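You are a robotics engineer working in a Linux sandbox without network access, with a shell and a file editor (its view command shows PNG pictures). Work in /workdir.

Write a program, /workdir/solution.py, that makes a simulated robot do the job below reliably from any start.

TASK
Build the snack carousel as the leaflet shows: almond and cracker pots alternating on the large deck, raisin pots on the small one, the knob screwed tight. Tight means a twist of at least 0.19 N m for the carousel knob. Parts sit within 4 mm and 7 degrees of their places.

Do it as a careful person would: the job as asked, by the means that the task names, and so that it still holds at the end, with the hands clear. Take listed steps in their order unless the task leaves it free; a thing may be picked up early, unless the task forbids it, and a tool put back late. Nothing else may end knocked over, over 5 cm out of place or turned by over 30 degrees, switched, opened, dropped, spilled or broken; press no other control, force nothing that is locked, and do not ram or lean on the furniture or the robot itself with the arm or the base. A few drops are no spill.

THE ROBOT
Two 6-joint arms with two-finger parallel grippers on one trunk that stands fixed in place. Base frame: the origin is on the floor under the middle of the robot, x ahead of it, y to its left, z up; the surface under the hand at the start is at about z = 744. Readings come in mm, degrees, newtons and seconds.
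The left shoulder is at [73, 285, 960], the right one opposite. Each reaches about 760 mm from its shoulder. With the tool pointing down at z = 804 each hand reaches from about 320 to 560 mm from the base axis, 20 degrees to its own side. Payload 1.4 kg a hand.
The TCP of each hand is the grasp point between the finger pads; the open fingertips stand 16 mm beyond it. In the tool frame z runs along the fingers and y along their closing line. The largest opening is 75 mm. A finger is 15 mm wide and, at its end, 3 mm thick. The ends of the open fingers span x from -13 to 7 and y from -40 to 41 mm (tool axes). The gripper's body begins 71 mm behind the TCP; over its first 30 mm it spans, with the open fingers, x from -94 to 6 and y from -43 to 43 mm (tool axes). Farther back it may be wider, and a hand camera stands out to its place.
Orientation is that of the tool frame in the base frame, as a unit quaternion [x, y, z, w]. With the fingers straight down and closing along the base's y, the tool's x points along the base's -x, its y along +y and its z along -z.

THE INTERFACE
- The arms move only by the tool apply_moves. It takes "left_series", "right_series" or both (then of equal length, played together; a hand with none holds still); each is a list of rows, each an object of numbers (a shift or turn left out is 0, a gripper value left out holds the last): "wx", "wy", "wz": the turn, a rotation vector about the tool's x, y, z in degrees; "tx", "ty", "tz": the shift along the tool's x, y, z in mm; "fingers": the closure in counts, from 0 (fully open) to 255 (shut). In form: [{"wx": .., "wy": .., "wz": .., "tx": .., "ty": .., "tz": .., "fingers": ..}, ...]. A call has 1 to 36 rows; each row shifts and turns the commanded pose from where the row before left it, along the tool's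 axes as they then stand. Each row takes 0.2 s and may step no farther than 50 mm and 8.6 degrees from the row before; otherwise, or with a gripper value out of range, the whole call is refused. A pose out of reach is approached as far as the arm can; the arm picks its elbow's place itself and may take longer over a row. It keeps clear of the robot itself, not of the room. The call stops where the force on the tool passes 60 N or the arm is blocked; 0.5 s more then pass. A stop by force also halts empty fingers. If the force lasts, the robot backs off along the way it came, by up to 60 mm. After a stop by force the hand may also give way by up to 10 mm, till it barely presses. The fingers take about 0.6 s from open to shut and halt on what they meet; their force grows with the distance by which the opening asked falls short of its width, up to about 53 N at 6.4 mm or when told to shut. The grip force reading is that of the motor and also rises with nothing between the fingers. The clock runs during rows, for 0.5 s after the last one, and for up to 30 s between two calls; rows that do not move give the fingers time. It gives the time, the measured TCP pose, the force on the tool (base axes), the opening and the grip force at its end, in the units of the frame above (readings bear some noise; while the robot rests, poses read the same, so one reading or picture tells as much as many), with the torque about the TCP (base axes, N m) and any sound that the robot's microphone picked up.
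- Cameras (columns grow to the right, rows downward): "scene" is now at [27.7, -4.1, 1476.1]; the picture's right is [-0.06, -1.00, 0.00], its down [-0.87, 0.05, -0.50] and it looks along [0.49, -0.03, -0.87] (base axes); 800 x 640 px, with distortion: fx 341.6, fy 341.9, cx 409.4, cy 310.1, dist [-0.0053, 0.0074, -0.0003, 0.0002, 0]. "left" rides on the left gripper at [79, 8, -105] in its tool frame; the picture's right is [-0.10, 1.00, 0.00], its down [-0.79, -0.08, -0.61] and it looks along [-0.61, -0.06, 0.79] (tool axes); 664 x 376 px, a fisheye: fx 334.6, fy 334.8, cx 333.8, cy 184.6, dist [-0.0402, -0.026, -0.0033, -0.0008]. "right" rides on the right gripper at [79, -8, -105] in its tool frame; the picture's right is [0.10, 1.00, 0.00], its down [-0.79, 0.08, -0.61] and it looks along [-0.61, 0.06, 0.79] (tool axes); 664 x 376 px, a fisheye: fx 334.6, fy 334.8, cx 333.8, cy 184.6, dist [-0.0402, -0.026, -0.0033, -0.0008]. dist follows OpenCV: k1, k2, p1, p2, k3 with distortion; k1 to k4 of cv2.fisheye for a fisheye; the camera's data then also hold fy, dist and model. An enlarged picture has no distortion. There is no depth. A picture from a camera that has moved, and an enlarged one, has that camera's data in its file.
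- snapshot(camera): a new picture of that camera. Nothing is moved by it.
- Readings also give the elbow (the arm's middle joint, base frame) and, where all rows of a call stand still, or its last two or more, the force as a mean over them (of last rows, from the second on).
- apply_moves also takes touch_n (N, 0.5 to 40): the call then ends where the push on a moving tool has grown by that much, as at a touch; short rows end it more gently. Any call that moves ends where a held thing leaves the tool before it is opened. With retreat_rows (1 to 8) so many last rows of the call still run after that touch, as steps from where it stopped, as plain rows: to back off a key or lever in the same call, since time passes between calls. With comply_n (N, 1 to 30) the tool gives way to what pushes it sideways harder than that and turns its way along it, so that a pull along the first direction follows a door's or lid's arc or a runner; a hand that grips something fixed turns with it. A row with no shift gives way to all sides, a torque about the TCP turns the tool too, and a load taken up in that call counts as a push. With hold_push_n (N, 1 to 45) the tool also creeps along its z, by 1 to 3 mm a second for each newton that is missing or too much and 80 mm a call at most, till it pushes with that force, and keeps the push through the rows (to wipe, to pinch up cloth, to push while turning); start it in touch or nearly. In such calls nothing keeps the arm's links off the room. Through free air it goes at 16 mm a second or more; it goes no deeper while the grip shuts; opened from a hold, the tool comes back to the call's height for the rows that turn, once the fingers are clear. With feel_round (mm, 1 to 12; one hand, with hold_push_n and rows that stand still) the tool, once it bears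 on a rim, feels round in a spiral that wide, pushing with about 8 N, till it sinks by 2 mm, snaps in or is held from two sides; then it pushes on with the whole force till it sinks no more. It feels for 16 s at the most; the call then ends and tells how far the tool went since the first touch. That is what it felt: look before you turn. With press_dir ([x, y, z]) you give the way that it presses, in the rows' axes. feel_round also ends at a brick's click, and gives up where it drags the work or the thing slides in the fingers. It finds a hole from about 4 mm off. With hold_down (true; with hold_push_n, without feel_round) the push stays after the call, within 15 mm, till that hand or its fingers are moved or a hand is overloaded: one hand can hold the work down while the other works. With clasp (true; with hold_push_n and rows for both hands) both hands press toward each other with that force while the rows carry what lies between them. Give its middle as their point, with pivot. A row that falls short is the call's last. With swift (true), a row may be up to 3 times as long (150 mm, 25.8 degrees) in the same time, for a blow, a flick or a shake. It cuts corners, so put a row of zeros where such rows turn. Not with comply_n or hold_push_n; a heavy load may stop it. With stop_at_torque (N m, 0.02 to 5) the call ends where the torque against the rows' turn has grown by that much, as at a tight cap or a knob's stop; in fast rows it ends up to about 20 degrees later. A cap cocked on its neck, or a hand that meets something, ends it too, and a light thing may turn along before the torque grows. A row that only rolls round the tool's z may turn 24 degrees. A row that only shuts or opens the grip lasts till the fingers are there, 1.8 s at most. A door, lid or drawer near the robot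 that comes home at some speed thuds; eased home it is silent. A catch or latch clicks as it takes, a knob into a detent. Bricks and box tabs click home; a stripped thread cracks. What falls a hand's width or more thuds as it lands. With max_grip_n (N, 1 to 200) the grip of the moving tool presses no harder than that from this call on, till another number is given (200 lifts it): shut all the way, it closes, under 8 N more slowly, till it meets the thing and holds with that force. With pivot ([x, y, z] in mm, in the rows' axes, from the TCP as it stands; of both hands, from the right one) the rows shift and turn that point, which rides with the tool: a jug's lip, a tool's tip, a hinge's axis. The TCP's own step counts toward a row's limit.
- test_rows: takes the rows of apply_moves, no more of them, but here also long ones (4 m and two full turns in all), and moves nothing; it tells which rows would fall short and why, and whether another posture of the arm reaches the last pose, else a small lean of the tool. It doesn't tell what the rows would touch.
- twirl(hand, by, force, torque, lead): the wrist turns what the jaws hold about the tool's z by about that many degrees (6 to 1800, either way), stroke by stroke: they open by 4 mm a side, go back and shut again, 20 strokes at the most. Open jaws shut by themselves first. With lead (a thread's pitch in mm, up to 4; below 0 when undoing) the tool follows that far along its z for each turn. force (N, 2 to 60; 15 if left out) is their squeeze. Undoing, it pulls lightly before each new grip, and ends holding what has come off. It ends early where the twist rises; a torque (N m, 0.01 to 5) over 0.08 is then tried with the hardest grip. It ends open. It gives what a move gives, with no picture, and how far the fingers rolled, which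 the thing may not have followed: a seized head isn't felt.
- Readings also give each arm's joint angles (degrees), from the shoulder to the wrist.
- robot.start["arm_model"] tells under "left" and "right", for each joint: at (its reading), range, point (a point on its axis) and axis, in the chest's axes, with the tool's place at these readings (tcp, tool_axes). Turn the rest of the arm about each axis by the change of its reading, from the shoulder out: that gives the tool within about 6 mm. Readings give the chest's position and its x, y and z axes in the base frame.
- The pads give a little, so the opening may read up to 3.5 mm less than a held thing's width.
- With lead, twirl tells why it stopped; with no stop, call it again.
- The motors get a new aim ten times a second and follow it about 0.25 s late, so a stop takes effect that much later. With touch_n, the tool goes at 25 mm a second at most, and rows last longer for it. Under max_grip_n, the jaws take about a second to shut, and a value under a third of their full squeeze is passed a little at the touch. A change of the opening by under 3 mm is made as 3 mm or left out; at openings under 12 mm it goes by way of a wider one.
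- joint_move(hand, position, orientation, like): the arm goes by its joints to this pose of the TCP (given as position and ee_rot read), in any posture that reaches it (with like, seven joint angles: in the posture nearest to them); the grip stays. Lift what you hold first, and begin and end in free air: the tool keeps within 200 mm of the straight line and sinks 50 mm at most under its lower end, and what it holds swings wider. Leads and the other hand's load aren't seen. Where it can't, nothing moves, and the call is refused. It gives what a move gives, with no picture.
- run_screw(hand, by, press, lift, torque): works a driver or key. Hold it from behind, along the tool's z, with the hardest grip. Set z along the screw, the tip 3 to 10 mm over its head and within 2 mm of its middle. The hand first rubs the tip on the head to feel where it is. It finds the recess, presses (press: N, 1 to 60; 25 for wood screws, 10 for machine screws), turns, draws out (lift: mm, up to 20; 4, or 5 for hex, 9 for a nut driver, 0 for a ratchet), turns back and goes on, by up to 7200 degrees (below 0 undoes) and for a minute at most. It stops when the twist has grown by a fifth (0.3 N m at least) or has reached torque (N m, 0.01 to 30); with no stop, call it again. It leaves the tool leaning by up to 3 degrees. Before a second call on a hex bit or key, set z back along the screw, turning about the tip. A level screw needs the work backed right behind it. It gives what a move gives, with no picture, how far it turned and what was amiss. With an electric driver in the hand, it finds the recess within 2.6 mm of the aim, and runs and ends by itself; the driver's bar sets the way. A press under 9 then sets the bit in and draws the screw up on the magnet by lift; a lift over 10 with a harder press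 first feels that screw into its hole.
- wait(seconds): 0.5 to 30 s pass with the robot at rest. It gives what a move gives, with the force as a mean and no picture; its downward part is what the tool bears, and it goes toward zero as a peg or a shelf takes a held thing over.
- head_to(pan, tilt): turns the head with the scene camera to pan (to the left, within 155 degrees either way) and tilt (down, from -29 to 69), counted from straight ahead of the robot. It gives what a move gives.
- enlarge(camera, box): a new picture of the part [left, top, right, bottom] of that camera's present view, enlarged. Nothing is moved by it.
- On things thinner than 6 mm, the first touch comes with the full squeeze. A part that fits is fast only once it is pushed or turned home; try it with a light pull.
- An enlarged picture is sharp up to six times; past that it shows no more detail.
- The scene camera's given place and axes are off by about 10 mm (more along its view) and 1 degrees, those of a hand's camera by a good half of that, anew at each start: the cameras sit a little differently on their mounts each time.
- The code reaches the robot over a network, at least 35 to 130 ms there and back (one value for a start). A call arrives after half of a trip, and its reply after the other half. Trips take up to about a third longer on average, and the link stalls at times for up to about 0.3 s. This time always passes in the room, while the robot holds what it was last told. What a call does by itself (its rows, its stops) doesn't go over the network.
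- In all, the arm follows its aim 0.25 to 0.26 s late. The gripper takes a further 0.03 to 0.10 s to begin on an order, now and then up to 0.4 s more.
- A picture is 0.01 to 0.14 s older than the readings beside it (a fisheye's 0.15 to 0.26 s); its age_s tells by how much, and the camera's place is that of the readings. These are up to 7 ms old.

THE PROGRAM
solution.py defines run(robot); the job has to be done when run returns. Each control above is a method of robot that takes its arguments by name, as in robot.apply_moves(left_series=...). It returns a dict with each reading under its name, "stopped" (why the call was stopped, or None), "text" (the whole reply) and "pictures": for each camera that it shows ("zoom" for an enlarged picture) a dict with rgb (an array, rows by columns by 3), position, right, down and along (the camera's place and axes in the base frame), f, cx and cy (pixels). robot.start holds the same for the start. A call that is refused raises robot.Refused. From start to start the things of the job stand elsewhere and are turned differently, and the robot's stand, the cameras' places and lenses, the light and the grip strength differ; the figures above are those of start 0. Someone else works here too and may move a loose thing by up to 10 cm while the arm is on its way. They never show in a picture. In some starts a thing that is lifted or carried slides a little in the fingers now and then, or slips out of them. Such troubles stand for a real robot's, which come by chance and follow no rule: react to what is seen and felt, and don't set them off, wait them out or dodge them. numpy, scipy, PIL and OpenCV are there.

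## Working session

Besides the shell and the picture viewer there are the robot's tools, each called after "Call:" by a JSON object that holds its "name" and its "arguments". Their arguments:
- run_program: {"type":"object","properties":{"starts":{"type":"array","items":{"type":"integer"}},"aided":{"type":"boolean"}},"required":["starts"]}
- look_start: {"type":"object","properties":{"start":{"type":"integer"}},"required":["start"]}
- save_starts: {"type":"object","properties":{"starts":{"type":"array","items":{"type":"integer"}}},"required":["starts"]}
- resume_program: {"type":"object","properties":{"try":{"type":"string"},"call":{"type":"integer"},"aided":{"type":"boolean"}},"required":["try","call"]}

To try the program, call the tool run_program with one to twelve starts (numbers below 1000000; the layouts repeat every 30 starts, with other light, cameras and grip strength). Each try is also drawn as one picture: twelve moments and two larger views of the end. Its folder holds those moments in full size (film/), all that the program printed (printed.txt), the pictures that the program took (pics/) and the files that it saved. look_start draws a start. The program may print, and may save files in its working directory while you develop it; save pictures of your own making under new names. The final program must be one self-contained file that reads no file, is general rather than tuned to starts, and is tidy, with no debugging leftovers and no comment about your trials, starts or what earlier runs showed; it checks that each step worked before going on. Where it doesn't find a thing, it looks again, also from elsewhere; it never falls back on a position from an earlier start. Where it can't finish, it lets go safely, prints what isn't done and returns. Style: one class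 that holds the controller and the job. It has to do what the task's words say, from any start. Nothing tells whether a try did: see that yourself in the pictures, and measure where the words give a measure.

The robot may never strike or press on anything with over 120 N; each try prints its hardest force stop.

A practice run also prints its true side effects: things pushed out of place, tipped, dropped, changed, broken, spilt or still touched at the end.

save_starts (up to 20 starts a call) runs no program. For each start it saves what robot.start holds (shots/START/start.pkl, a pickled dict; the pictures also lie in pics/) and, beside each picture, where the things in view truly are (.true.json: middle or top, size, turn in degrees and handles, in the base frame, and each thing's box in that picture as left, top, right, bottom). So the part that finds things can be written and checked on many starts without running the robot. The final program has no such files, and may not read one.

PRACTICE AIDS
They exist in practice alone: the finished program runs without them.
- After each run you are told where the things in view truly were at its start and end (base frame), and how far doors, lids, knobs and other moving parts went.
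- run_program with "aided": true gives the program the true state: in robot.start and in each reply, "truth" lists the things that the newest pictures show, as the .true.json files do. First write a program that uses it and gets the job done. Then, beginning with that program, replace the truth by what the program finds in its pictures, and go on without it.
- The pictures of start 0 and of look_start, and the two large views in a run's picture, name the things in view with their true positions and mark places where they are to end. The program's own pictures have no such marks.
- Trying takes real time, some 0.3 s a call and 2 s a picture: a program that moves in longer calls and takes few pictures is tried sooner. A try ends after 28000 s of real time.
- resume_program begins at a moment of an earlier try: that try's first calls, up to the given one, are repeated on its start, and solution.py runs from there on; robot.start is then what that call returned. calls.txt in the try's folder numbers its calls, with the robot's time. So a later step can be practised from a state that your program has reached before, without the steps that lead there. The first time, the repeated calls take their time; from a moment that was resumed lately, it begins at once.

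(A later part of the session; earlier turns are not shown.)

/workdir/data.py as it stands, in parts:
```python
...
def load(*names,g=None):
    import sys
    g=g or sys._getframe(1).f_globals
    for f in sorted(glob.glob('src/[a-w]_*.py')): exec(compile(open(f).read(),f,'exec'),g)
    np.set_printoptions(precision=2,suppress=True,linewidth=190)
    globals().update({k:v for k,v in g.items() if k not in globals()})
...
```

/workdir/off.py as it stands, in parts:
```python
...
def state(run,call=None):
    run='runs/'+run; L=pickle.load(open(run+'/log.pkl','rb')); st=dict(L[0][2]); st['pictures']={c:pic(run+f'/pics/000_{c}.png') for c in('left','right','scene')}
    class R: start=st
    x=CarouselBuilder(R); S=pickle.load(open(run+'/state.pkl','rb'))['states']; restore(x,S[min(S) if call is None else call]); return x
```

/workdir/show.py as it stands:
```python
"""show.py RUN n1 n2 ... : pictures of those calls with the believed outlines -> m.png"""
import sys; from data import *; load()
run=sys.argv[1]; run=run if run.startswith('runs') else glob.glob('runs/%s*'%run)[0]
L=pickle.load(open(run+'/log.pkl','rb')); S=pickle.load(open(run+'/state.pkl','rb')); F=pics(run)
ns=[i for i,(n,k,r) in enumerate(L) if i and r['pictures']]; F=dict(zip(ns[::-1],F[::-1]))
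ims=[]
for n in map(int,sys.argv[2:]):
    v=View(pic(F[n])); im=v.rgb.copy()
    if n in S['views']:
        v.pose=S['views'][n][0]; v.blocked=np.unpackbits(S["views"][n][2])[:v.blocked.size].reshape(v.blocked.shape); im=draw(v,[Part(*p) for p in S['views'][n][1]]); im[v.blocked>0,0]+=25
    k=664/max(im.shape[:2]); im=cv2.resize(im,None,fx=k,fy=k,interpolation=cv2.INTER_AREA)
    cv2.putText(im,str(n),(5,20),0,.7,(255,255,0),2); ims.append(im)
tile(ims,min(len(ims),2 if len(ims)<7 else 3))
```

```bash
cd /workdir && export OMP_NUM_THREADS=1 OPENBLAS_NUM_THREADS=1 && python3 show.py 028_start134 758 761 775 803 835 844
```

```text
(no output)
```

View /workdir/m.png

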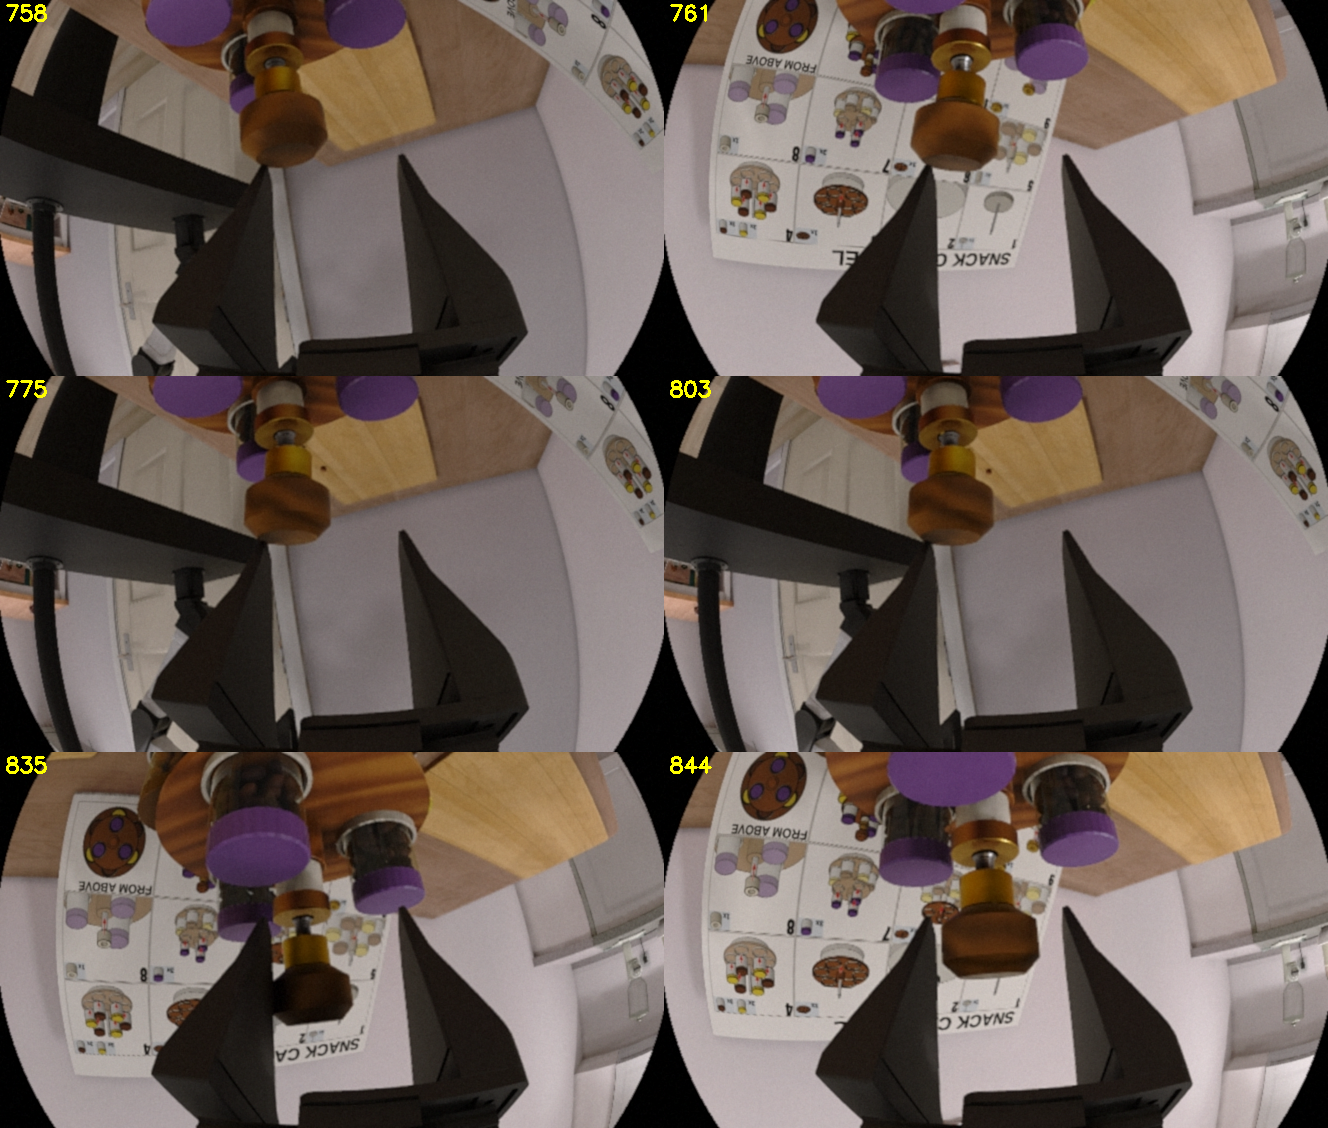

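```bash
cd /workdir && cat src/a_kin.py; cat src/x_rec.py; cat ms.py
```

```text
import contextlib
import copy
import itertools
from functools import cached_property, lru_cache

import cv2
import numpy as np
from scipy import ndimage, optimize
from scipy.spatial.distance import cdist
from scipy.spatial.transform import Rotation

UP = np.array([0.0, 0.0, 1.0])
TABLE = 740.0  # The world frame is laid so that the table top has this height; arms and cameras are fitted to it.


class Trouble(Exception):
    """A step did not work."""


# ---------------------------------------------------------------- geometry


def unit(v):
    v = np.asarray(v, float)
    return v / np.maximum(np.linalg.norm(v, axis=-1, keepdims=True), 1e-12)


def norm(v):
    return np.linalg.norm(v, axis=-1)


def frame(rot=np.eye(3), pos=np.zeros(3)):
    """4x4 poses from rotation matrices and positions."""
    pose = np.zeros(np.broadcast_shapes(np.shape(rot)[:-2], np.shape(pos)[:-1]) + (4, 4))
    pose[..., :3, :3], pose[..., :3, 3], pose[..., 3, 3] = rot, pos, 1
    return pose


def inverse(pose):
    return frame(pose[:3, :3].T, -pose[:3, :3].T @ pose[:3, 3])


def carry(pose, points):
    """Points taken through a pose, or through each of many poses."""
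    return np.asarray(points) @ np.swapaxes(pose[..., :3, :3], -1, -2) + (
        pose[:3, 3] if pose.ndim == 2 else pose[..., None, :3, 3])


def rotation(turn):
    """Rotation matrices from rotation vectors in degrees."""
    return Rotation.from_rotvec(np.radians(turn).reshape(-1, 3)).as_matrix().reshape(np.shape(turn) + (3,))


def spin(axis, degrees):
    return rotation(unit(axis) * np.asarray(degrees, float)[..., None])


def turn_of(rot):
    """Rotation vector in degrees."""
    return np.degrees(Rotation.from_matrix(rot).as_rotvec())


def turn_about(point, rot):
    return frame(rot, point - rot @ point)


def shifted(pose, by):
    return frame(pose[..., :3, :3], pose[..., :3, 3] + by)


def nudge(about, values):
    """The motion that turns about a point by a rotation vector (degrees) and then shifts."""
    return shifted(turn_about(about, rotation(values[3:6])), values[:3])


def difference(pose, other):
    """Shift and turn that lead from the other pose to this one."""
    return np.concatenate([pose[..., :3, 3] - other[:3, 3], turn_of(pose[..., :3, :3] @ other[:3, :3].T)], -1)


def angle_between(a, b):
    return np.degrees(np.arccos(np.clip(np.sum(unit(a) * unit(b), -1), -1, 1)))


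def aligning(a, b):
    """The shortest rotation that takes direction a to direction b."""
    axis = np.cross(unit(a), unit(b))
    if norm(axis) < 1e-9:
        return np.eye(3) if np.dot(a, b) > 0 else spin(across(a)[0], 180)
    return spin(axis, angle_between(a, b))


def across(axis):
    """Two unit vectors square to the axis and to each other."""
    first = unit(np.cross([0, 1.0, 0] if abs(axis[1]) < 0.9 else [0, 0, 1.0], axis))
    return first, np.cross(axis, first)


def blend(a, b, share):
    turn = Rotation.from_matrix(a[:3, :3].T @ b[:3, :3]).as_rotvec()
    return frame(a[:3, :3] @ Rotation.from_rotvec(turn * share).as_matrix(),
                 a[:3, 3] + share * (b[:3, 3] - a[:3, 3]))


def line_of_poses(a, b, step, step_degrees):
    count = max(norm(b[:3, 3] - a[:3, 3]) / step,
                norm(turn_of(a[:3, :3].T @ b[:3, :3])) / step_degrees)
    count = max(1, int(np.ceil(count - 1e-6)))
    return [blend(a, b, (i + 1) / count) for i in range(count)]


# -------------------------------------------------------------------- arms


class Kinematics:
    """Closed-form kinematics of one arm. Joints: yaw, shoulder, elbow, wrist pitch, wrist yaw, roll."""

    def __init__(self, side, model, chest):
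        point, axis = np.array(model["point"]) + chest, np.array(model["axis"])
        self.sign = 1.0 if side == "right" else -1.0
        self.limits = np.delete(np.array(model["range"]), 2, axis=0)
        self.base = np.append(point[0, :2], point[1, 2])
        self.shoulder = norm(point[1] - self.base)
        self.upper = norm(point[3] - point[1])
        self.fore = norm(point[4] - point[3])
        self.bend = np.radians(model["at"][3] - angle_between(point[3] - point[1], point[4] - point[3]))
        wrist = point[5] + axis[5] * np.dot(point[6] - point[5], axis[5])
        self.link = norm(wrist - point[4])
        self.wrist_in_tool = np.array(model["tool_axes"]) @ (wrist - chest - model["tcp"])

    def solve(self, poses):
        """Joint angles for many poses, and how far the elbow is from being stretched (degrees)."""
        rot, z = poses[:, :3, :3], poses[:, :3, 2]
        wrist = poses[:, :3, 3] + rot @ self.wrist_in_tool
        yaw = np.arctan2(wrist[:, 1] - self.base[1], wrist[:, 0] - self.base[0])
        out = np.stack([np.cos(yaw), np.sin(yaw), 0 * yaw], 1)
        side = np.cross(UP, out)
        sideways = np.sum(z * side, 1)
        link = unit(z - sideways[:, None] * side)
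        pitch = np.arctan2(np.sum(link * out, 1), link[:, 2]) % (2 * np.pi)
        knuckle = wrist - self.link * link - self.base
        ahead, high = np.sum(knuckle * out, 1) - self.shoulder, knuckle[:, 2]
        cosine = (ahead ** 2 + high ** 2 - self.upper ** 2 - self.fore ** 2) / (2 * self.upper * self.fore)
        fold = np.arccos(np.clip(cosine, -1, 0.94))
        lift = np.arctan2(ahead, high) - np.arctan2(self.fore * np.sin(fold), self.upper + self.fore * np.cos(fold))
        rest_x = np.cross(side, link)
        roll = np.arctan2(np.sum(np.cross(rest_x, rot[:, :, 0]) * z, 1), np.sum(rest_x * rot[:, :, 0], 1))
        joints = np.stack([self.sign * yaw, lift, fold + self.bend, pitch - lift - fold - self.bend,
                           np.pi / 2 - self.sign * np.arcsin(np.clip(sideways, -1, 1)), self.sign * roll], 1)
        return np.degrees(joints), np.degrees(fold) - 200 * np.maximum(cosine - 0.94, 0)

    def chain(self, joints):
        """Tool poses for many joint angles, and the places of shoulder, elbow, knuckle, wrist and the wrist's motor."""
        yaw, lift, fold, pitch, swing, roll = np.radians(joints).T[..., None]
        out = np.hstack([np.cos(yaw), self.sign * np.sin(yaw), 0 * yaw])
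        side = np.cross(UP, out)

        def ray(angle):
            return np.sin(angle) * out + np.cos(angle) * UP

        link = ray(lift + fold + pitch)
        rest_x = np.cross(side, link)
        steps = [self.shoulder * out, self.upper * ray(lift), self.fore * ray(lift + fold - self.bend), self.link * link, -68 * rest_x]
        places = self.base + np.cumsum(np.stack(steps, 1), 1)
        z = np.sin(swing) * link + self.sign * np.cos(swing) * side
        x = np.cos(roll) * rest_x + self.sign * np.sin(roll) * np.cross(z, rest_x)
        rot = np.stack([x, np.cross(z, x), z], 2)
        return frame(rot, places[:, 3] - rot @ self.wrist_in_tool), places

    def torques(self, joints, load):
        """What the weight of the links and of a load (kg) puts on the four middle joints, in N m."""
        poses, places = self.chain(joints)
        shoulder, elbow, knuckle, wrist, _ = places.transpose(1, 0, 2)
        x, _, z, tip = poses[:, :3].transpose(2, 0, 1)
        side = unit(np.cross(UP, shoulder - self.base))
        masses = [(1.3, (shoulder + elbow) / 2), (1.0, (elbow + knuckle) / 2), (0.4, 0.3 * knuckle + 0.7 * wrist),
                  (1.1, wrist + 64 * z + 6 * x), (load, tip)]
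        levers = np.stack([sum(mass * (place - places[:, i]) for mass, place in masses[i:]) for i in range(4)], 1)
        axes = np.stack([side, side, side, self.sign * unit(np.cross(side, z))], 1)
        return np.sum(np.cross(levers, -0.00981 * UP) * axes, 2)


class Arm:
    """What one arm reads and was told, with a model of how far it truly is from that.

    The model's values: shift and turn of the arm's base, joint offsets, sag per torque, play of the
    first joint, and shift and turn of the camera on its mount."""

    TYPICAL = np.r_[0, 0, 0, 0, -0.9, 0, 0, 0, 0.7, 0, 0, 0, 0.06, -0.1, 0.97, 1.35, -0.12, np.zeros(6)]
    SPREAD = np.r_[[15] * 3, [0.7] * 3, [1] * 3, [2.5] * 3, 0.1, 0.15, 0.4, 0.5, 0.06, [0.7] * 3, [0.2] * 3]
    WANDER = np.r_[np.zeros(6), [0.04] * 3, [0.08] * 3, np.zeros(11)]
    FRICTION = np.array([0.14, 0.3, 0.1, 0.07, 0.12, 0.17])  # Degrees by which each joint stops short.
    GIVE = np.array([0.716, 0.716, 5.73, 5.73])  # Degrees by which the four middle joints yield to 1 N m of a load.
    BIAS_LIMITS = np.array([0.5, 0.8, 0.8, 3, 1.5, 1.5])

    def __init__(self, side, start):
        self.side = side
        self.kinematics = Kinematics(side, start["arm_model"][side], np.array(start["chest position"]))
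        self.errors = self.TYPICAL.copy()
        self.angles = self.held = self.source = None
        self.slack = self.lead = self.bias = self.load = self.heft = self.drift = 0.0
        self.barred = np.zeros((0, 6))  # Joint angles at which the robot has halted the arm before its own body.
        self.read(start)
        self.command = self.reading
        self.mount = inverse(self.reading) @ View(start["pictures"][side]).pose

    def read(self, reply):
        self.reading = frame(Rotation.from_quat(reply[self.side + "_ee_rot"]).as_matrix(), reply[self.side + "_position"])
        self.width = reply[self.side + "_width"]
        self.torque = np.array(reply[self.side + "_wrist_torque"])
        self.force = np.array(reply[self.side + "_ft_force"])
        angles = np.delete(reply[self.side + "_joint angles"], 2)
        # The angles come rounded; the tool's pose gives the finer digits.
        poses = self.kinematics.chain(angles + 0.1 * np.eye(7, 6, -1))[0]
        weights = np.array([1, 1, 1, 0.6, 0.6, 0.6])
        slopes = difference(poses[1:], poses[0]) / 0.1 * weights
        angles += np.linalg.solve(slopes @ slopes.T + 3 * np.eye(6), slopes @ (difference(self.reading, poses[0]) * weights))
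        if self.angles is not None:
            self.slack = np.clip(self.slack + (angles[0] - self.angles[0]) / 0.11, -1, 1)
        self.angles = angles

    def adjust(self, change):
        self.errors = self.errors + change

    def deviation(self, joints, errors, slack):
        """How far the true joint angles lie from the read ones."""
        sag = errors[..., 12:16] * self.kinematics.torques(joints, self.load)
        return errors[..., 6:12] + np.column_stack([errors[..., 16] * slack + 0 * sag[:, 0], sag, 0 * sag[:, 0]])

    def cameras(self, angles, slack, errors):
        """True poses of the hand's camera at these readings, for many values of the model."""
        joints = angles + errors[:, 6:12]
        tools = self.kinematics.chain(angles + self.deviation(joints, errors, slack))[0]
        bases = shifted(turn_about(self.kinematics.base, rotation(errors[:, 3:6])), errors[:, :3])
        return bases @ tools @ frame(rotation(errors[:, 20:]) @ self.mount[:3, :3], self.mount[:3, 3] + errors[:, 17:20])

    def camera(self, view):
        """The true pose of the camera for a view, and its slopes by the model's values."""
        poses = self.cameras(view.angles, view.slack, self.errors + 0.01 * np.eye(24, 23, -1))
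        return poses[0], difference(poses[1:], poses[0]).T / 0.01

    @property
    def base(self):
        return nudge(self.kinematics.base, self.errors[:6])

    @property
    def lens(self):
        """The camera's true pose in the tool frame."""
        return nudge(self.mount[:3, 3], self.errors[17:]) @ self.mount

    @property
    def joints(self):
        return self.angles + self.deviation(self.angles[None] + self.errors[6:12], self.errors, self.slack)[0]

    @property
    def tool(self):
        return self.chain(self.joints[None])[0][0]

    @property
    def carried(self):
        """The held part as it is in the room."""
        return self.held.at(self.tool @ self.held.pose)

    def spans(self, part):
        """Whether the fingers stand as far apart as this part is wide."""
        return abs(self.width + 1 - part.girth) < 4

    def chain(self, joints):
        poses, places = self.kinematics.chain(joints)
        return self.base @ poses, carry(self.base, places)

    def solve(self, poses):
        """True joint angles for true tool poses, and the room left to the nearest limit (degrees)."""
        joints, fold = self.kinematics.solve(inverse(self.base) @ poses)
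        low, high = self.kinematics.limits.T
        offsets = self.errors[6:12]
        room = np.minimum(joints - low - np.maximum(offsets, 0), high + np.minimum(offsets, 0) - joints).min(1)
        return joints, np.minimum(room - 2, (fold - 22) / 2)

    def give(self, joints, load):
        """The degrees by which the joints yield to a load (kg)."""
        return np.pad(self.GIVE * (self.kinematics.torques(joints, load) - self.kinematics.torques(joints, 0))[0], 1)

    def learn(self, expected):
        """Puts what a move through free air has missed by down to the held part's weight, and half of the rest to the joints."""
        miss = self.angles - expected
        if self.held:
            give = self.give(self.angles[None], self.held.mass)
            extra = np.clip(give @ miss / (give @ give + 1.7), 0.3 - self.heft, 2.3 - self.heft)
            self.heft, miss = self.heft + extra, miss - extra * give
        self.bias = np.clip(self.bias - miss / 2, -self.BIAS_LIMITS, self.BIAS_LIMITS)

    def commands(self, tools, press=0):
        """The poses to ask for so that the tool truly goes through these, pressing down with so many newtons,
        and the angles to expect at the end."""
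        path, limits = self.solve(np.array(tools))[0], (self.kinematics.limits + [0.5, -0.5]).T
        if norm((self.chain(np.clip(path, *limits + self.errors[6:12]))[0] - tools)[:, :3, 3]).max() > 20:
            raise Trouble("that is out of the arm's reach")
        aim, asked, rate = self.angles, [], 0.3 if press or self.load < 0 else 0.09
        for joints in path[:, None]:
            self.load += np.clip((self.heft * self.held.mass if self.held else 0) - press / 9.81 - self.load, -rate, rate)
            last, aim = aim, (joints - self.deviation(joints, self.errors, self.slack))[0]
            self.lead = np.clip(self.lead + 4 * (aim - last), -self.FRICTION, self.FRICTION)
            asked.append(aim + self.lead + self.bias - self.give(joints, self.load))
        return self.kinematics.chain(np.clip(asked, *limits))[0], aim


import pickle, time, traceback
np.set_printoptions(precision=1,suppress=True,linewidth=170)
class Rec:
    def __init__(s,robot):
        s.r=robot; s.start=robot.start; s.Refused=robot.Refused; s.log=[('start',{},s.strip(robot.start))]; s.misses=[]; s.t=0; s.states={}; s.views={}
    def strip(s,r):
        o=dict(r); o['pictures']={c:{k:v for k,v in p.items() if k!='rgb'} for c,p in r.get('pictures',{}).items()}; return o
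    def __getattr__(s,n):
        def f(**k):
            r=getattr(s.r,n)(**k); s.log.append((n,k,s.strip(r))); s.t=r.get('t',s.t)
            for l in r['text'].split('\n'):
                if l and not r.get('pictures') and not l.startswith(('t:','left_','right_','left joints','right joints','chest','head','scene','zoom','Picture','picture','truth','stops so far')): print('   !! call',len(s.log)-1,l[:90],r.get('left_position'),r.get('right_position'),s.t)
            return r
        return f
    def held(s,x,views,part,arm,seen):
        h=part.at(inverse(arm.tool)@part.pose); t=''
        for view,ok in zip(views,seen):
            view.pose=view.carrier.camera(view)[0]; e=Edges.of(view,part,3,x.scene.parts); t+=' %d%s%.2f/%.1f'%(view.n,'-+'[ok],support([e]),e.share_in_view)
            s.views[view.n]=(view.pose,[(p.kind,p.pose.copy(),p.scale) for p in x.scene.parts+[part]],np.packbits(view.blocked))
        print('   hold'+t,h.middle-arm.held.middle,difference(h.pose,arm.held.pose)[3:])
    def keep(s,x):
        S=x.scene; things=[S.estimate,S.head,*x.arms,*S.parts]; P=lambda p:p and (p.kind,p.pose.copy(),p.scale)
        s.states[len(s.log)-1]=copy.deepcopy(dict(arms=[{**{k:v for k,v in vars(a).items() if k!='kinematics'},'held':P(a.held),'source':P(a.source)} for a in x.arms],head=S.head.pose,scale=S.scale,cov=S.estimate.covariance,
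            owners=[things.index(o) for o in S.estimate.owners],furniture={k:v for k,v in vars(S.furniture).items() if k!='view'},**{k:[P(p) for p in getattr(S,k)] for k in('loose','stack','pots')}))
    def save(s): pickle.dump(s.log,open('log.pkl','wb')); pickle.dump(dict(states=s.states,misses=s.misses,views=s.views),open('state.pkl','wb'))
def restore(x,d):
    S=x.scene=Scene.__new__(Scene); S.head=Head(d['head']); S.estimate=Estimate(d['scale']); S.furniture=Furniture.__new__(Furniture); vars(S.furniture).update(d['furniture']); S.last_seen={}
    for k in('loose','stack','pots'): setattr(S,k,[Part(*p) for p in d[k]])
    for a,v in zip(x.arms,d['arms']): vars(a).update(v); a.held=v['held'] and Part(*v['held']); a.source=v.get('source') and Part(*v['source']); a.heft=a.heft or 1
    S.foot=S.stack[0]; things=[S.estimate,S.head,*x.arms,*S.parts]; S.estimate.owners=[things[i] for i in d['owners']]; S.estimate.covariance=d['cov']
def spy(rec):
    obs=Scene.observe
    def observe(S,view,H=(),**k):
        a=view.carrier; H=list(H)
        if not isinstance(a,Arm) or not rec.states: return obs(S,view,H,**k)
        near=min(S.parts,key=lambda p:p.distance(a.tool[:3,3])); b=near.top-a.tool[:3,3]; ok=obs(S,view,H,**k)
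        E=[(p,Edges.of(view,p,3,S.parts+H)) for p in S.parts]; low=min([(support([e]),p.kind) for p,e in E if e.share_in_view>.7 and e.trust.sum()>15],default=(1,''))
        print('   see',view.n,'-+'[ok],near.kind,'%.2f/%.2f'%(support([dict(E)[near]]),dict(E)[near].share_in_view),near.top-a.tool[:3,3]-b,'low %.2f %s'%low if low[0]<.6 else '')
        rec.views[view.n]=(view.pose,[(p.kind,p.pose.copy(),p.scale) for p in S.parts+H],np.packbits(view.blocked)); return ok
    Scene.observe=observe
RESUME=None
def run(robot):
    robot=Rec(robot); spy(robot); t=time.time()
    if RESUME: robot.start=RESUME['start']
    x=CarouselBuilder(robot)
    if RESUME:
        restore(x,RESUME['state']); x.survey=lambda*a:0
    try: x.build()
    except Exception: print(traceback.format_exc())
    if x.scene: robot.keep(x)
    robot.save(); print(' '*2400); print('END t',robot.t,'real %.0f cpu %.0f'%(time.time()-t,time.process_time()))
import pickle,sys,numpy as np
np.set_printoptions(precision=1,suppress=True,linewidth=170)
M=np.array(pickle.load(open(f'runs/{sys.argv[1]}/state.pkl','rb'))['misses'],float)
if len(sys.argv)>2:
    for m in M:
        if int(sys.argv[2])<=m[14]<=int(sys.argv[3]): print(int(m[14]),'T' if m[0] else ' ',int(m[1]),m[2:5],m[5:8],m[8:14],'%.2f'%m[15])
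else:
    F=M[M[:,0]==0]; print(np.percentile(np.linalg.norm(F[:,2:5],axis=1),[50,75,90,97]),np.median(abs(F[:,8:14]),0)*10)
```

```bash
cd /workdir && python3 ms.py 028_start134 748 860; python3 - <<'E'
import pickle,numpy as np
np.set_printoptions(precision=2,suppress=True,linewidth=170)
L=pickle.load(open('runs/028_start134/log.pkl','rb')); S=pickle.load(open('runs/028_start134/state.pkl','rb'))
for n in (753,756,759,762,763,770,773,798,801,827,830,833,836,837,842,845): print(n,L[n][2]['left_position'],L[n][2]['left_joint angles'],L[n][2]['left_width'])
for k,d in S['states'].items():
    if k>600: print(k,d['arms'][0]['errors'], [p[1][:3,3] for p in d['stack'][-2:]], d['stack'][0][1][:3,3], d['scale'])
E
```

```text
748 T 16 [1.9 0.9 5.6] [ 0.2 -1.   0.4] [ 0.2 -0.5  0.1 -0.7  0.5 -0.6] 0.04
749 T 4 [-0.3  0.4  0.3] [-0.1 -0.1  0. ] [ 0.1  0.  -0.1  0.1  0.1 -0. ] 0.00
751   5 [-4.6 -4.  -4.1] [-0.2 -0.2  0.1] [ 0.2 -0.7  1.5 -0.9  0.3 -0.1] 0.00
752   17 [-1.3 -0.5  2.2] [-0.  -0.1  0.1] [-1.   0.1 -0.6  0.4 -0.7 -0.7] 0.00
753   21 [ 18.1 -10.3   6.7] [-2.  -5.4 -0.2] [ 0.4 -0.7  0.3 -5.5  0.   0.2] 0.00
756   8 [13.1 -5.7 30. ] [-3.1 -6.1 -0.3] [-0.3 -2.4 -1.8 -2.3 -0.8 -0.4] 0.00
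759   23 [-6.9  9.1 25.8] [ 2.1 -2.1 -0.1] [ 0.7 -3.  -0.   2.6  3.   0.1] 0.00
762   1 [-7.  11.1 25.1] [ 1.7 -1.4  0.1] [ 0.1 -2.9 -0.3  3.   2.2 -0. ] 0.00
765   4 [  4.9  -7.8 -12.3] [-1.6 -0.   0.2] [-0.   0.5  1.8 -3.  -1.3  0.4] 0.00
766   14 [-3.1 -3.1 -5.2] [-1.3  1.8 -0.4] [-0.5  0.4  0.1  1.6 -1.2 -0.1] 0.00
770   21 [16.3 -7.   7.1] [-2.3 -4.9 -0.1] [ 0.  -1.2  1.1 -5.3 -0.7 -0.1] 0.00
773   8 [10.6 -0.2 28.8] [-2.6 -4.8  0.3] [-0.7 -2.2 -2.1 -0.9 -1.  -0.4] 0.00
777   4 [  0.   -2.2 -13.3] [0.7 0.9 0.2] [ 0.4  0.3  2.3 -1.9  0.4  0.6] 0.00
778   19 [-7.9 -1.2 -4.4] [-0.4  2.3  0. ] [-0.3  0.3 -0.5  2.6  0.  -0.3] 0.00
782   24 [-4.3  2.4  0.3] [ 0.  -0.1  0. ] [ 0.6 -0.3  0.4 -0.   0.2  0.5] 0.00
785   7 [-1.4  1.8 -2.1] [-0.4  0.2  0.1] [ 0.2  0.3 -0.1  0.1  0.3  0.1] 0.00
788   11 [ 0.7 -0.  -0.5] [ 0.2 -0.2 -0.1] [ 0.  -0.2  0.4 -0.5 -0.   0. ] 0.00
791   17 [-0.5  0.9 -2.7] [-0.4  0.2  0.2] [ 0.   0.6 -0.5  0.3  0.2 -0.1] 0.00
794   7 [-0.2  0.7  2.3] [ 0.  -0.2 -0. ] [ 0.1 -0.2 -0.2  0.2  0.2  0.1] 0.00
797   15 [-1.8 -1.1  2.1] [-0.2 -0.4 -0.1] [-1.1 -0.2 -0.4  0.2 -0.7 -0.7] 0.00
798   21 [17.1 -7.1  5.8] [-1.9 -4.9 -0.1] [ 0.2 -0.6  0.2 -4.9 -0.2  0. ] 0.00
801   8 [10.6 -0.4 28.5] [-2.  -4.7  0.1] [-0.5 -1.5 -3.5  0.1 -0.4 -0.4] 0.00
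805   4 [ 0.6 -2.6 -8.3] [0.6 0.2 0. ] [ 0.5  0.9 -0.  -0.8  0.6  0.5] 0.00
807   19 [ -9.9  -3.6 -10.1] [-0.9  3.8 -0. ] [0.9 0.3 0.3 3.3 0.7 0.6] 0.00
811   23 [-2.9  0.9 -3.8] [-0.6  0.5  0.2] [0.5 0.3 0.2 0.3 0.3 0.1] 0.00
814   8 [-2.7  3.   1.2] [0.1 0.1 0.3] [ 0.5  0.  -0.4  0.4 -0.1  0.2] 0.00
817   8 [ 0.1 -1.3 -4.1] [-0.   0.  -0.4] [-0.3 -0.2  1.4 -1.   0.1  0.3] 0.00
820   30 [-1.4  0.1 -0.7] [ 0.  -0.2  0.4] [ 0.1 -0.3  0.8 -0.4  0.  -0.3] 0.00
823   5 [0.9 0.3 2.3] [-0.1 -0.  -0.1] [ 0.   0.1 -0.8  0.7  0.2  0.1] 0.00
826   14 [-0.1 -3.   1. ] [ 0.1  0.3 -0.2] [-2.1  0.5 -0.6  0.4 -1.3 -1.3] 0.00
827   21 [15.9 -3.1  5.8] [-1.9 -4.4  0.4] [-0.3 -1.2  1.3 -4.9 -0.4  0.1] 0.00
830   8 [13.4  3.3 29.2] [-2.1 -5.3  0.5] [-1.  -1.9 -2.8 -0.6 -0.4 -0.6] 0.00
833   23 [-22.6  -5.1 -14.8] [ 1.5  5.2 -1.6] [ 1.6  0.8  1.4  3.  -2.   0.1] 0.00
836   1 [-3.2  7.7 -6.4] [1.8 1.6 0.3] [-0.4  0.6  0.5  1.2  0.5 -0.1] 0.00
838 T 3 [ 2.3  4.6 -5.8] [1.3 0.3 0.2] [-0.3  0.7  0.3 -0.2  0.9 -0.3] -0.82
839 T 24 [-1.2 -3.5 -5.9] [ 0.6 -0.8 -2. ] [ 0.7  0.2  0.7 -0.4  0.7 -1.7] -0.82
840 T 3 [-0.6 -2.7 -4.6] [ 0.4 -0.9 -1.8] [ 0.5  0.2  0.5 -0.3  0.6 -1.7] 0.00
842   23 [-0.5  5.7 -0.8] [ 1.5 -0.2  0.2] [-0.  -0.3  1.1 -0.   1.3  0. ] 0.00
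845   1 [1.1 3.  0.9] [ 0.7 -0.3  0.4] [-0.1  0.2 -0.3  0.5  0.8  0.3] 0.00
847 T 3 [1.7 2.4 1. ] [ 0.4 -0.4  0.2] [-0.2 -0.  -0.  -0.   0.6 -0. ] -0.82
848 T 24 [ 0.2 -1.6  0. ] [-0.5  0.   0.2] [-0.  -0.2  0.5 -0.7 -0.5  0.3] -0.82
849 T 3 [ 0.3 -1.7  1. ] [-0.5 -0.  -0.1] [ 0.   0.2 -0.4  0.1 -0.5 -0.1] 0.00
851   23 [-0.2  1.4  0.4] [0.2 0.3 0.2] [-0.1  0.2 -0.6  0.7 -0.   0.1] 0.00
852   1 [ 1.2  0.7 -0.4] [0.1 0.3 0.2] [-0.2  0.7 -1.1  0.8 -0.   0.1] 0.00
854 T 3 [ 0.4  0.9 -2.1] [ 0.3  0.1 -0.5] [-0.1 -0.2  0.9 -0.9  0.1 -0.7] -0.82
855 T 24 [ 0.7 -1.1 -3.2] [-0.1 -0.4 -0.9] [ 0.   0.4  0.1 -0.2  0.  -1.1] -0.82
856 T 3 [ 0.8 -0.4 -2.1] [ 0.  -0.4 -0.8] [ 0.1  0.3 -0.1  0.   0.1 -1. ] 0.00
860   23 [-0.8  1.6  0.4] [ 0.2 -0.1 -0.2] [ 0.1 -0.6  1.  -0.6  0.2 -0.3] 0.00
753 [492.0, 53.0, 992.1] [22.3, 49.0, 0.0, 34.1, 86.2, 53.1, -83.4] 54.7
756 [488.6, 53.0, 991.2] [22.2, 45.0, 0.0, 42.0, 81.4, 52.3, -83.4] 54.5
759 [463.2, 64.7, 982.1] [37.9, 40.9, 0.0, 50.1, 81.1, 125.7, 78.8] 54.7
762 [463.2, 63.6, 982.0] [37.7, 41.9, 0.0, 48.1, 82.5, 125.0, 79.1] 54.5
763 [465.2, 62.8, 982.8] [37.7, 42.1, 0.0, 47.7, 82.3, 125.1, 79.3] 0.0
770 [494.4, 57.2, 992.5] [19.9, 49.4, 0.0, 34.9, 86.6, 47.3, -85.8] 55.4
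773 [486.6, 58.0, 990.5] [20.0, 44.9, 0.0, 43.6, 81.9, 47.0, -85.0] 55.3
798 [494.8, 57.2, 991.7] [20.0, 49.9, 0.0, 34.0, 87.0, 47.7, -85.7] 55.4
801 [486.7, 57.7, 990.0] [20.2, 45.6, 0.0, 42.2, 82.8, 47.6, -85.1] 55.1
827 [493.8, 60.8, 991.3] [19.6, 49.4, 0.0, 35.0, 87.0, 47.5, -85.6] 55.1
830 [490.5, 60.9, 990.5] [19.7, 45.6, 0.0, 42.2, 82.4, 47.6, -85.3] 54.7
833 [446.8, 51.2, 940.8] [40.5, 43.8, 0.0, 54.4, 79.5, 125.8, 80.1] 55.1
836 [469.9, 62.7, 950.9] [38.5, 44.6, 0.0, 51.4, 78.7, 128.4, 79.9] 55.1
837 [475.7, 59.8, 952.2] [38.5, 44.8, 0.0, 50.9, 77.6, 128.8, 80.0] 35.8
842 [472.7, 61.9, 955.9] [38.6, 43.3, 0.0, 52.9, 76.9, 129.2, 79.7] 54.9
845 [473.1, 59.1, 957.8] [38.7, 43.5, 0.0, 52.0, 77.3, 128.6, 80.1] 54.9
625 [-16.52 -14.63 -12.71  -0.14  -0.73   0.56  -0.85   0.08   0.2    1.06   1.61  -0.03   0.03  -0.01   0.37   0.73  -0.04  -0.13   0.1   -1.86   0.07  -0.01  -0.03] [array([460.23,  58.05, 809.97]), array([460.68,  58.89, 849.53])] [460.61  58.7  740.9 ] 0.9784345894148531
660 [-16.55 -14.56 -12.66  -0.13  -0.73   0.56  -1.04   0.14   0.16   1.11   1.72  -0.05   0.03   0.     0.38   0.74  -0.04  -0.25   0.06  -1.84   0.08  -0.01  -0.02] [array([460.31,  58.31, 809.98]), array([460.78,  59.15, 849.5 ])] [460.67  58.95 740.91] 0.9783492900040828
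690 [-16.41 -14.47 -12.55  -0.13  -0.71   0.56  -0.94   0.21   0.13   1.02   1.69  -0.03   0.03   0.01   0.38   0.76  -0.04  -0.28  -0.01  -1.82   0.06  -0.02  -0.01] [array([461.08,  59.15, 849.49]), array([460.34,  59.28, 882.87])] [460.99  58.93 740.91] 0.9783611438490497
719 [-16.49 -14.44 -12.57  -0.12  -0.72   0.56  -0.9    0.34  -0.1    1.12   1.71   0.17   0.03  -0.     0.37   0.76  -0.04  -0.26   0.03  -1.74   0.06  -0.03  -0.02] [array([460.65,  58.55, 882.5 ]), array([461.2 ,  58.43, 899.99])] [461.45  58.17 740.93] 0.9784935782834076
751 [-16.39 -14.41 -12.57  -0.12  -0.71   0.56  -0.95   0.29  -0.15   1.24   1.66   0.09   0.03   0.     0.37   0.75  -0.04  -0.26   0.03  -1.72   0.06  -0.03  -0.02] [array([460.11,  58.29, 900.35]), array([460.75,  58.45, 920.19])] [460.75  58.45 740.92] 0.9784567913750407
763 [-16.39 -14.41 -12.49  -0.12  -0.71   0.56  -0.97   0.27  -0.11   1.25   1.69   0.04   0.03   0.     0.35   0.77  -0.04  -0.28   0.08  -1.7    0.06  -0.03  -0.03] [array([460.29,  58.15, 900.29]), array([460.53,  57.58, 919.62])] [460.92  58.3  740.92] 0.9783783606174297
775 [-16.47 -14.6  -12.43  -0.13  -0.72   0.56  -0.98   0.23  -0.08   1.23   1.72   0.06   0.03   0.01   0.35   0.78  -0.04  -0.28   0.09  -1.74   0.07  -0.03  -0.03] [array([461.38,  59.21, 882.51]), array([461.72,  58.69, 900.31])] [462.21  58.86 740.92] 0.978361082345
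803 [-16.48 -14.56 -12.42  -0.14  -0.72   0.56  -0.99   0.21  -0.06   1.22   1.73   0.06   0.03   0.01   0.34   0.78  -0.04  -0.28   0.09  -1.76   0.07  -0.02  -0.03] [array([461.45,  59.59, 882.52]), array([461.83,  59.03, 900.35])] [462.3   59.24 740.92] 0.9783973282798624
1012 [-16.58 -14.64 -12.29  -0.12  -0.7    0.57  -1.     0.25  -0.09   1.23   1.72  -0.02   0.02   0.01   0.31   0.75  -0.04  -0.25   0.15  -1.84   0.07  -0.03  -0.04] [array([461.92,  66.82, 900.38]), array([462.39,  66.56, 912.22])] [462.45  67.04 740.91] 0.978309865975583
```

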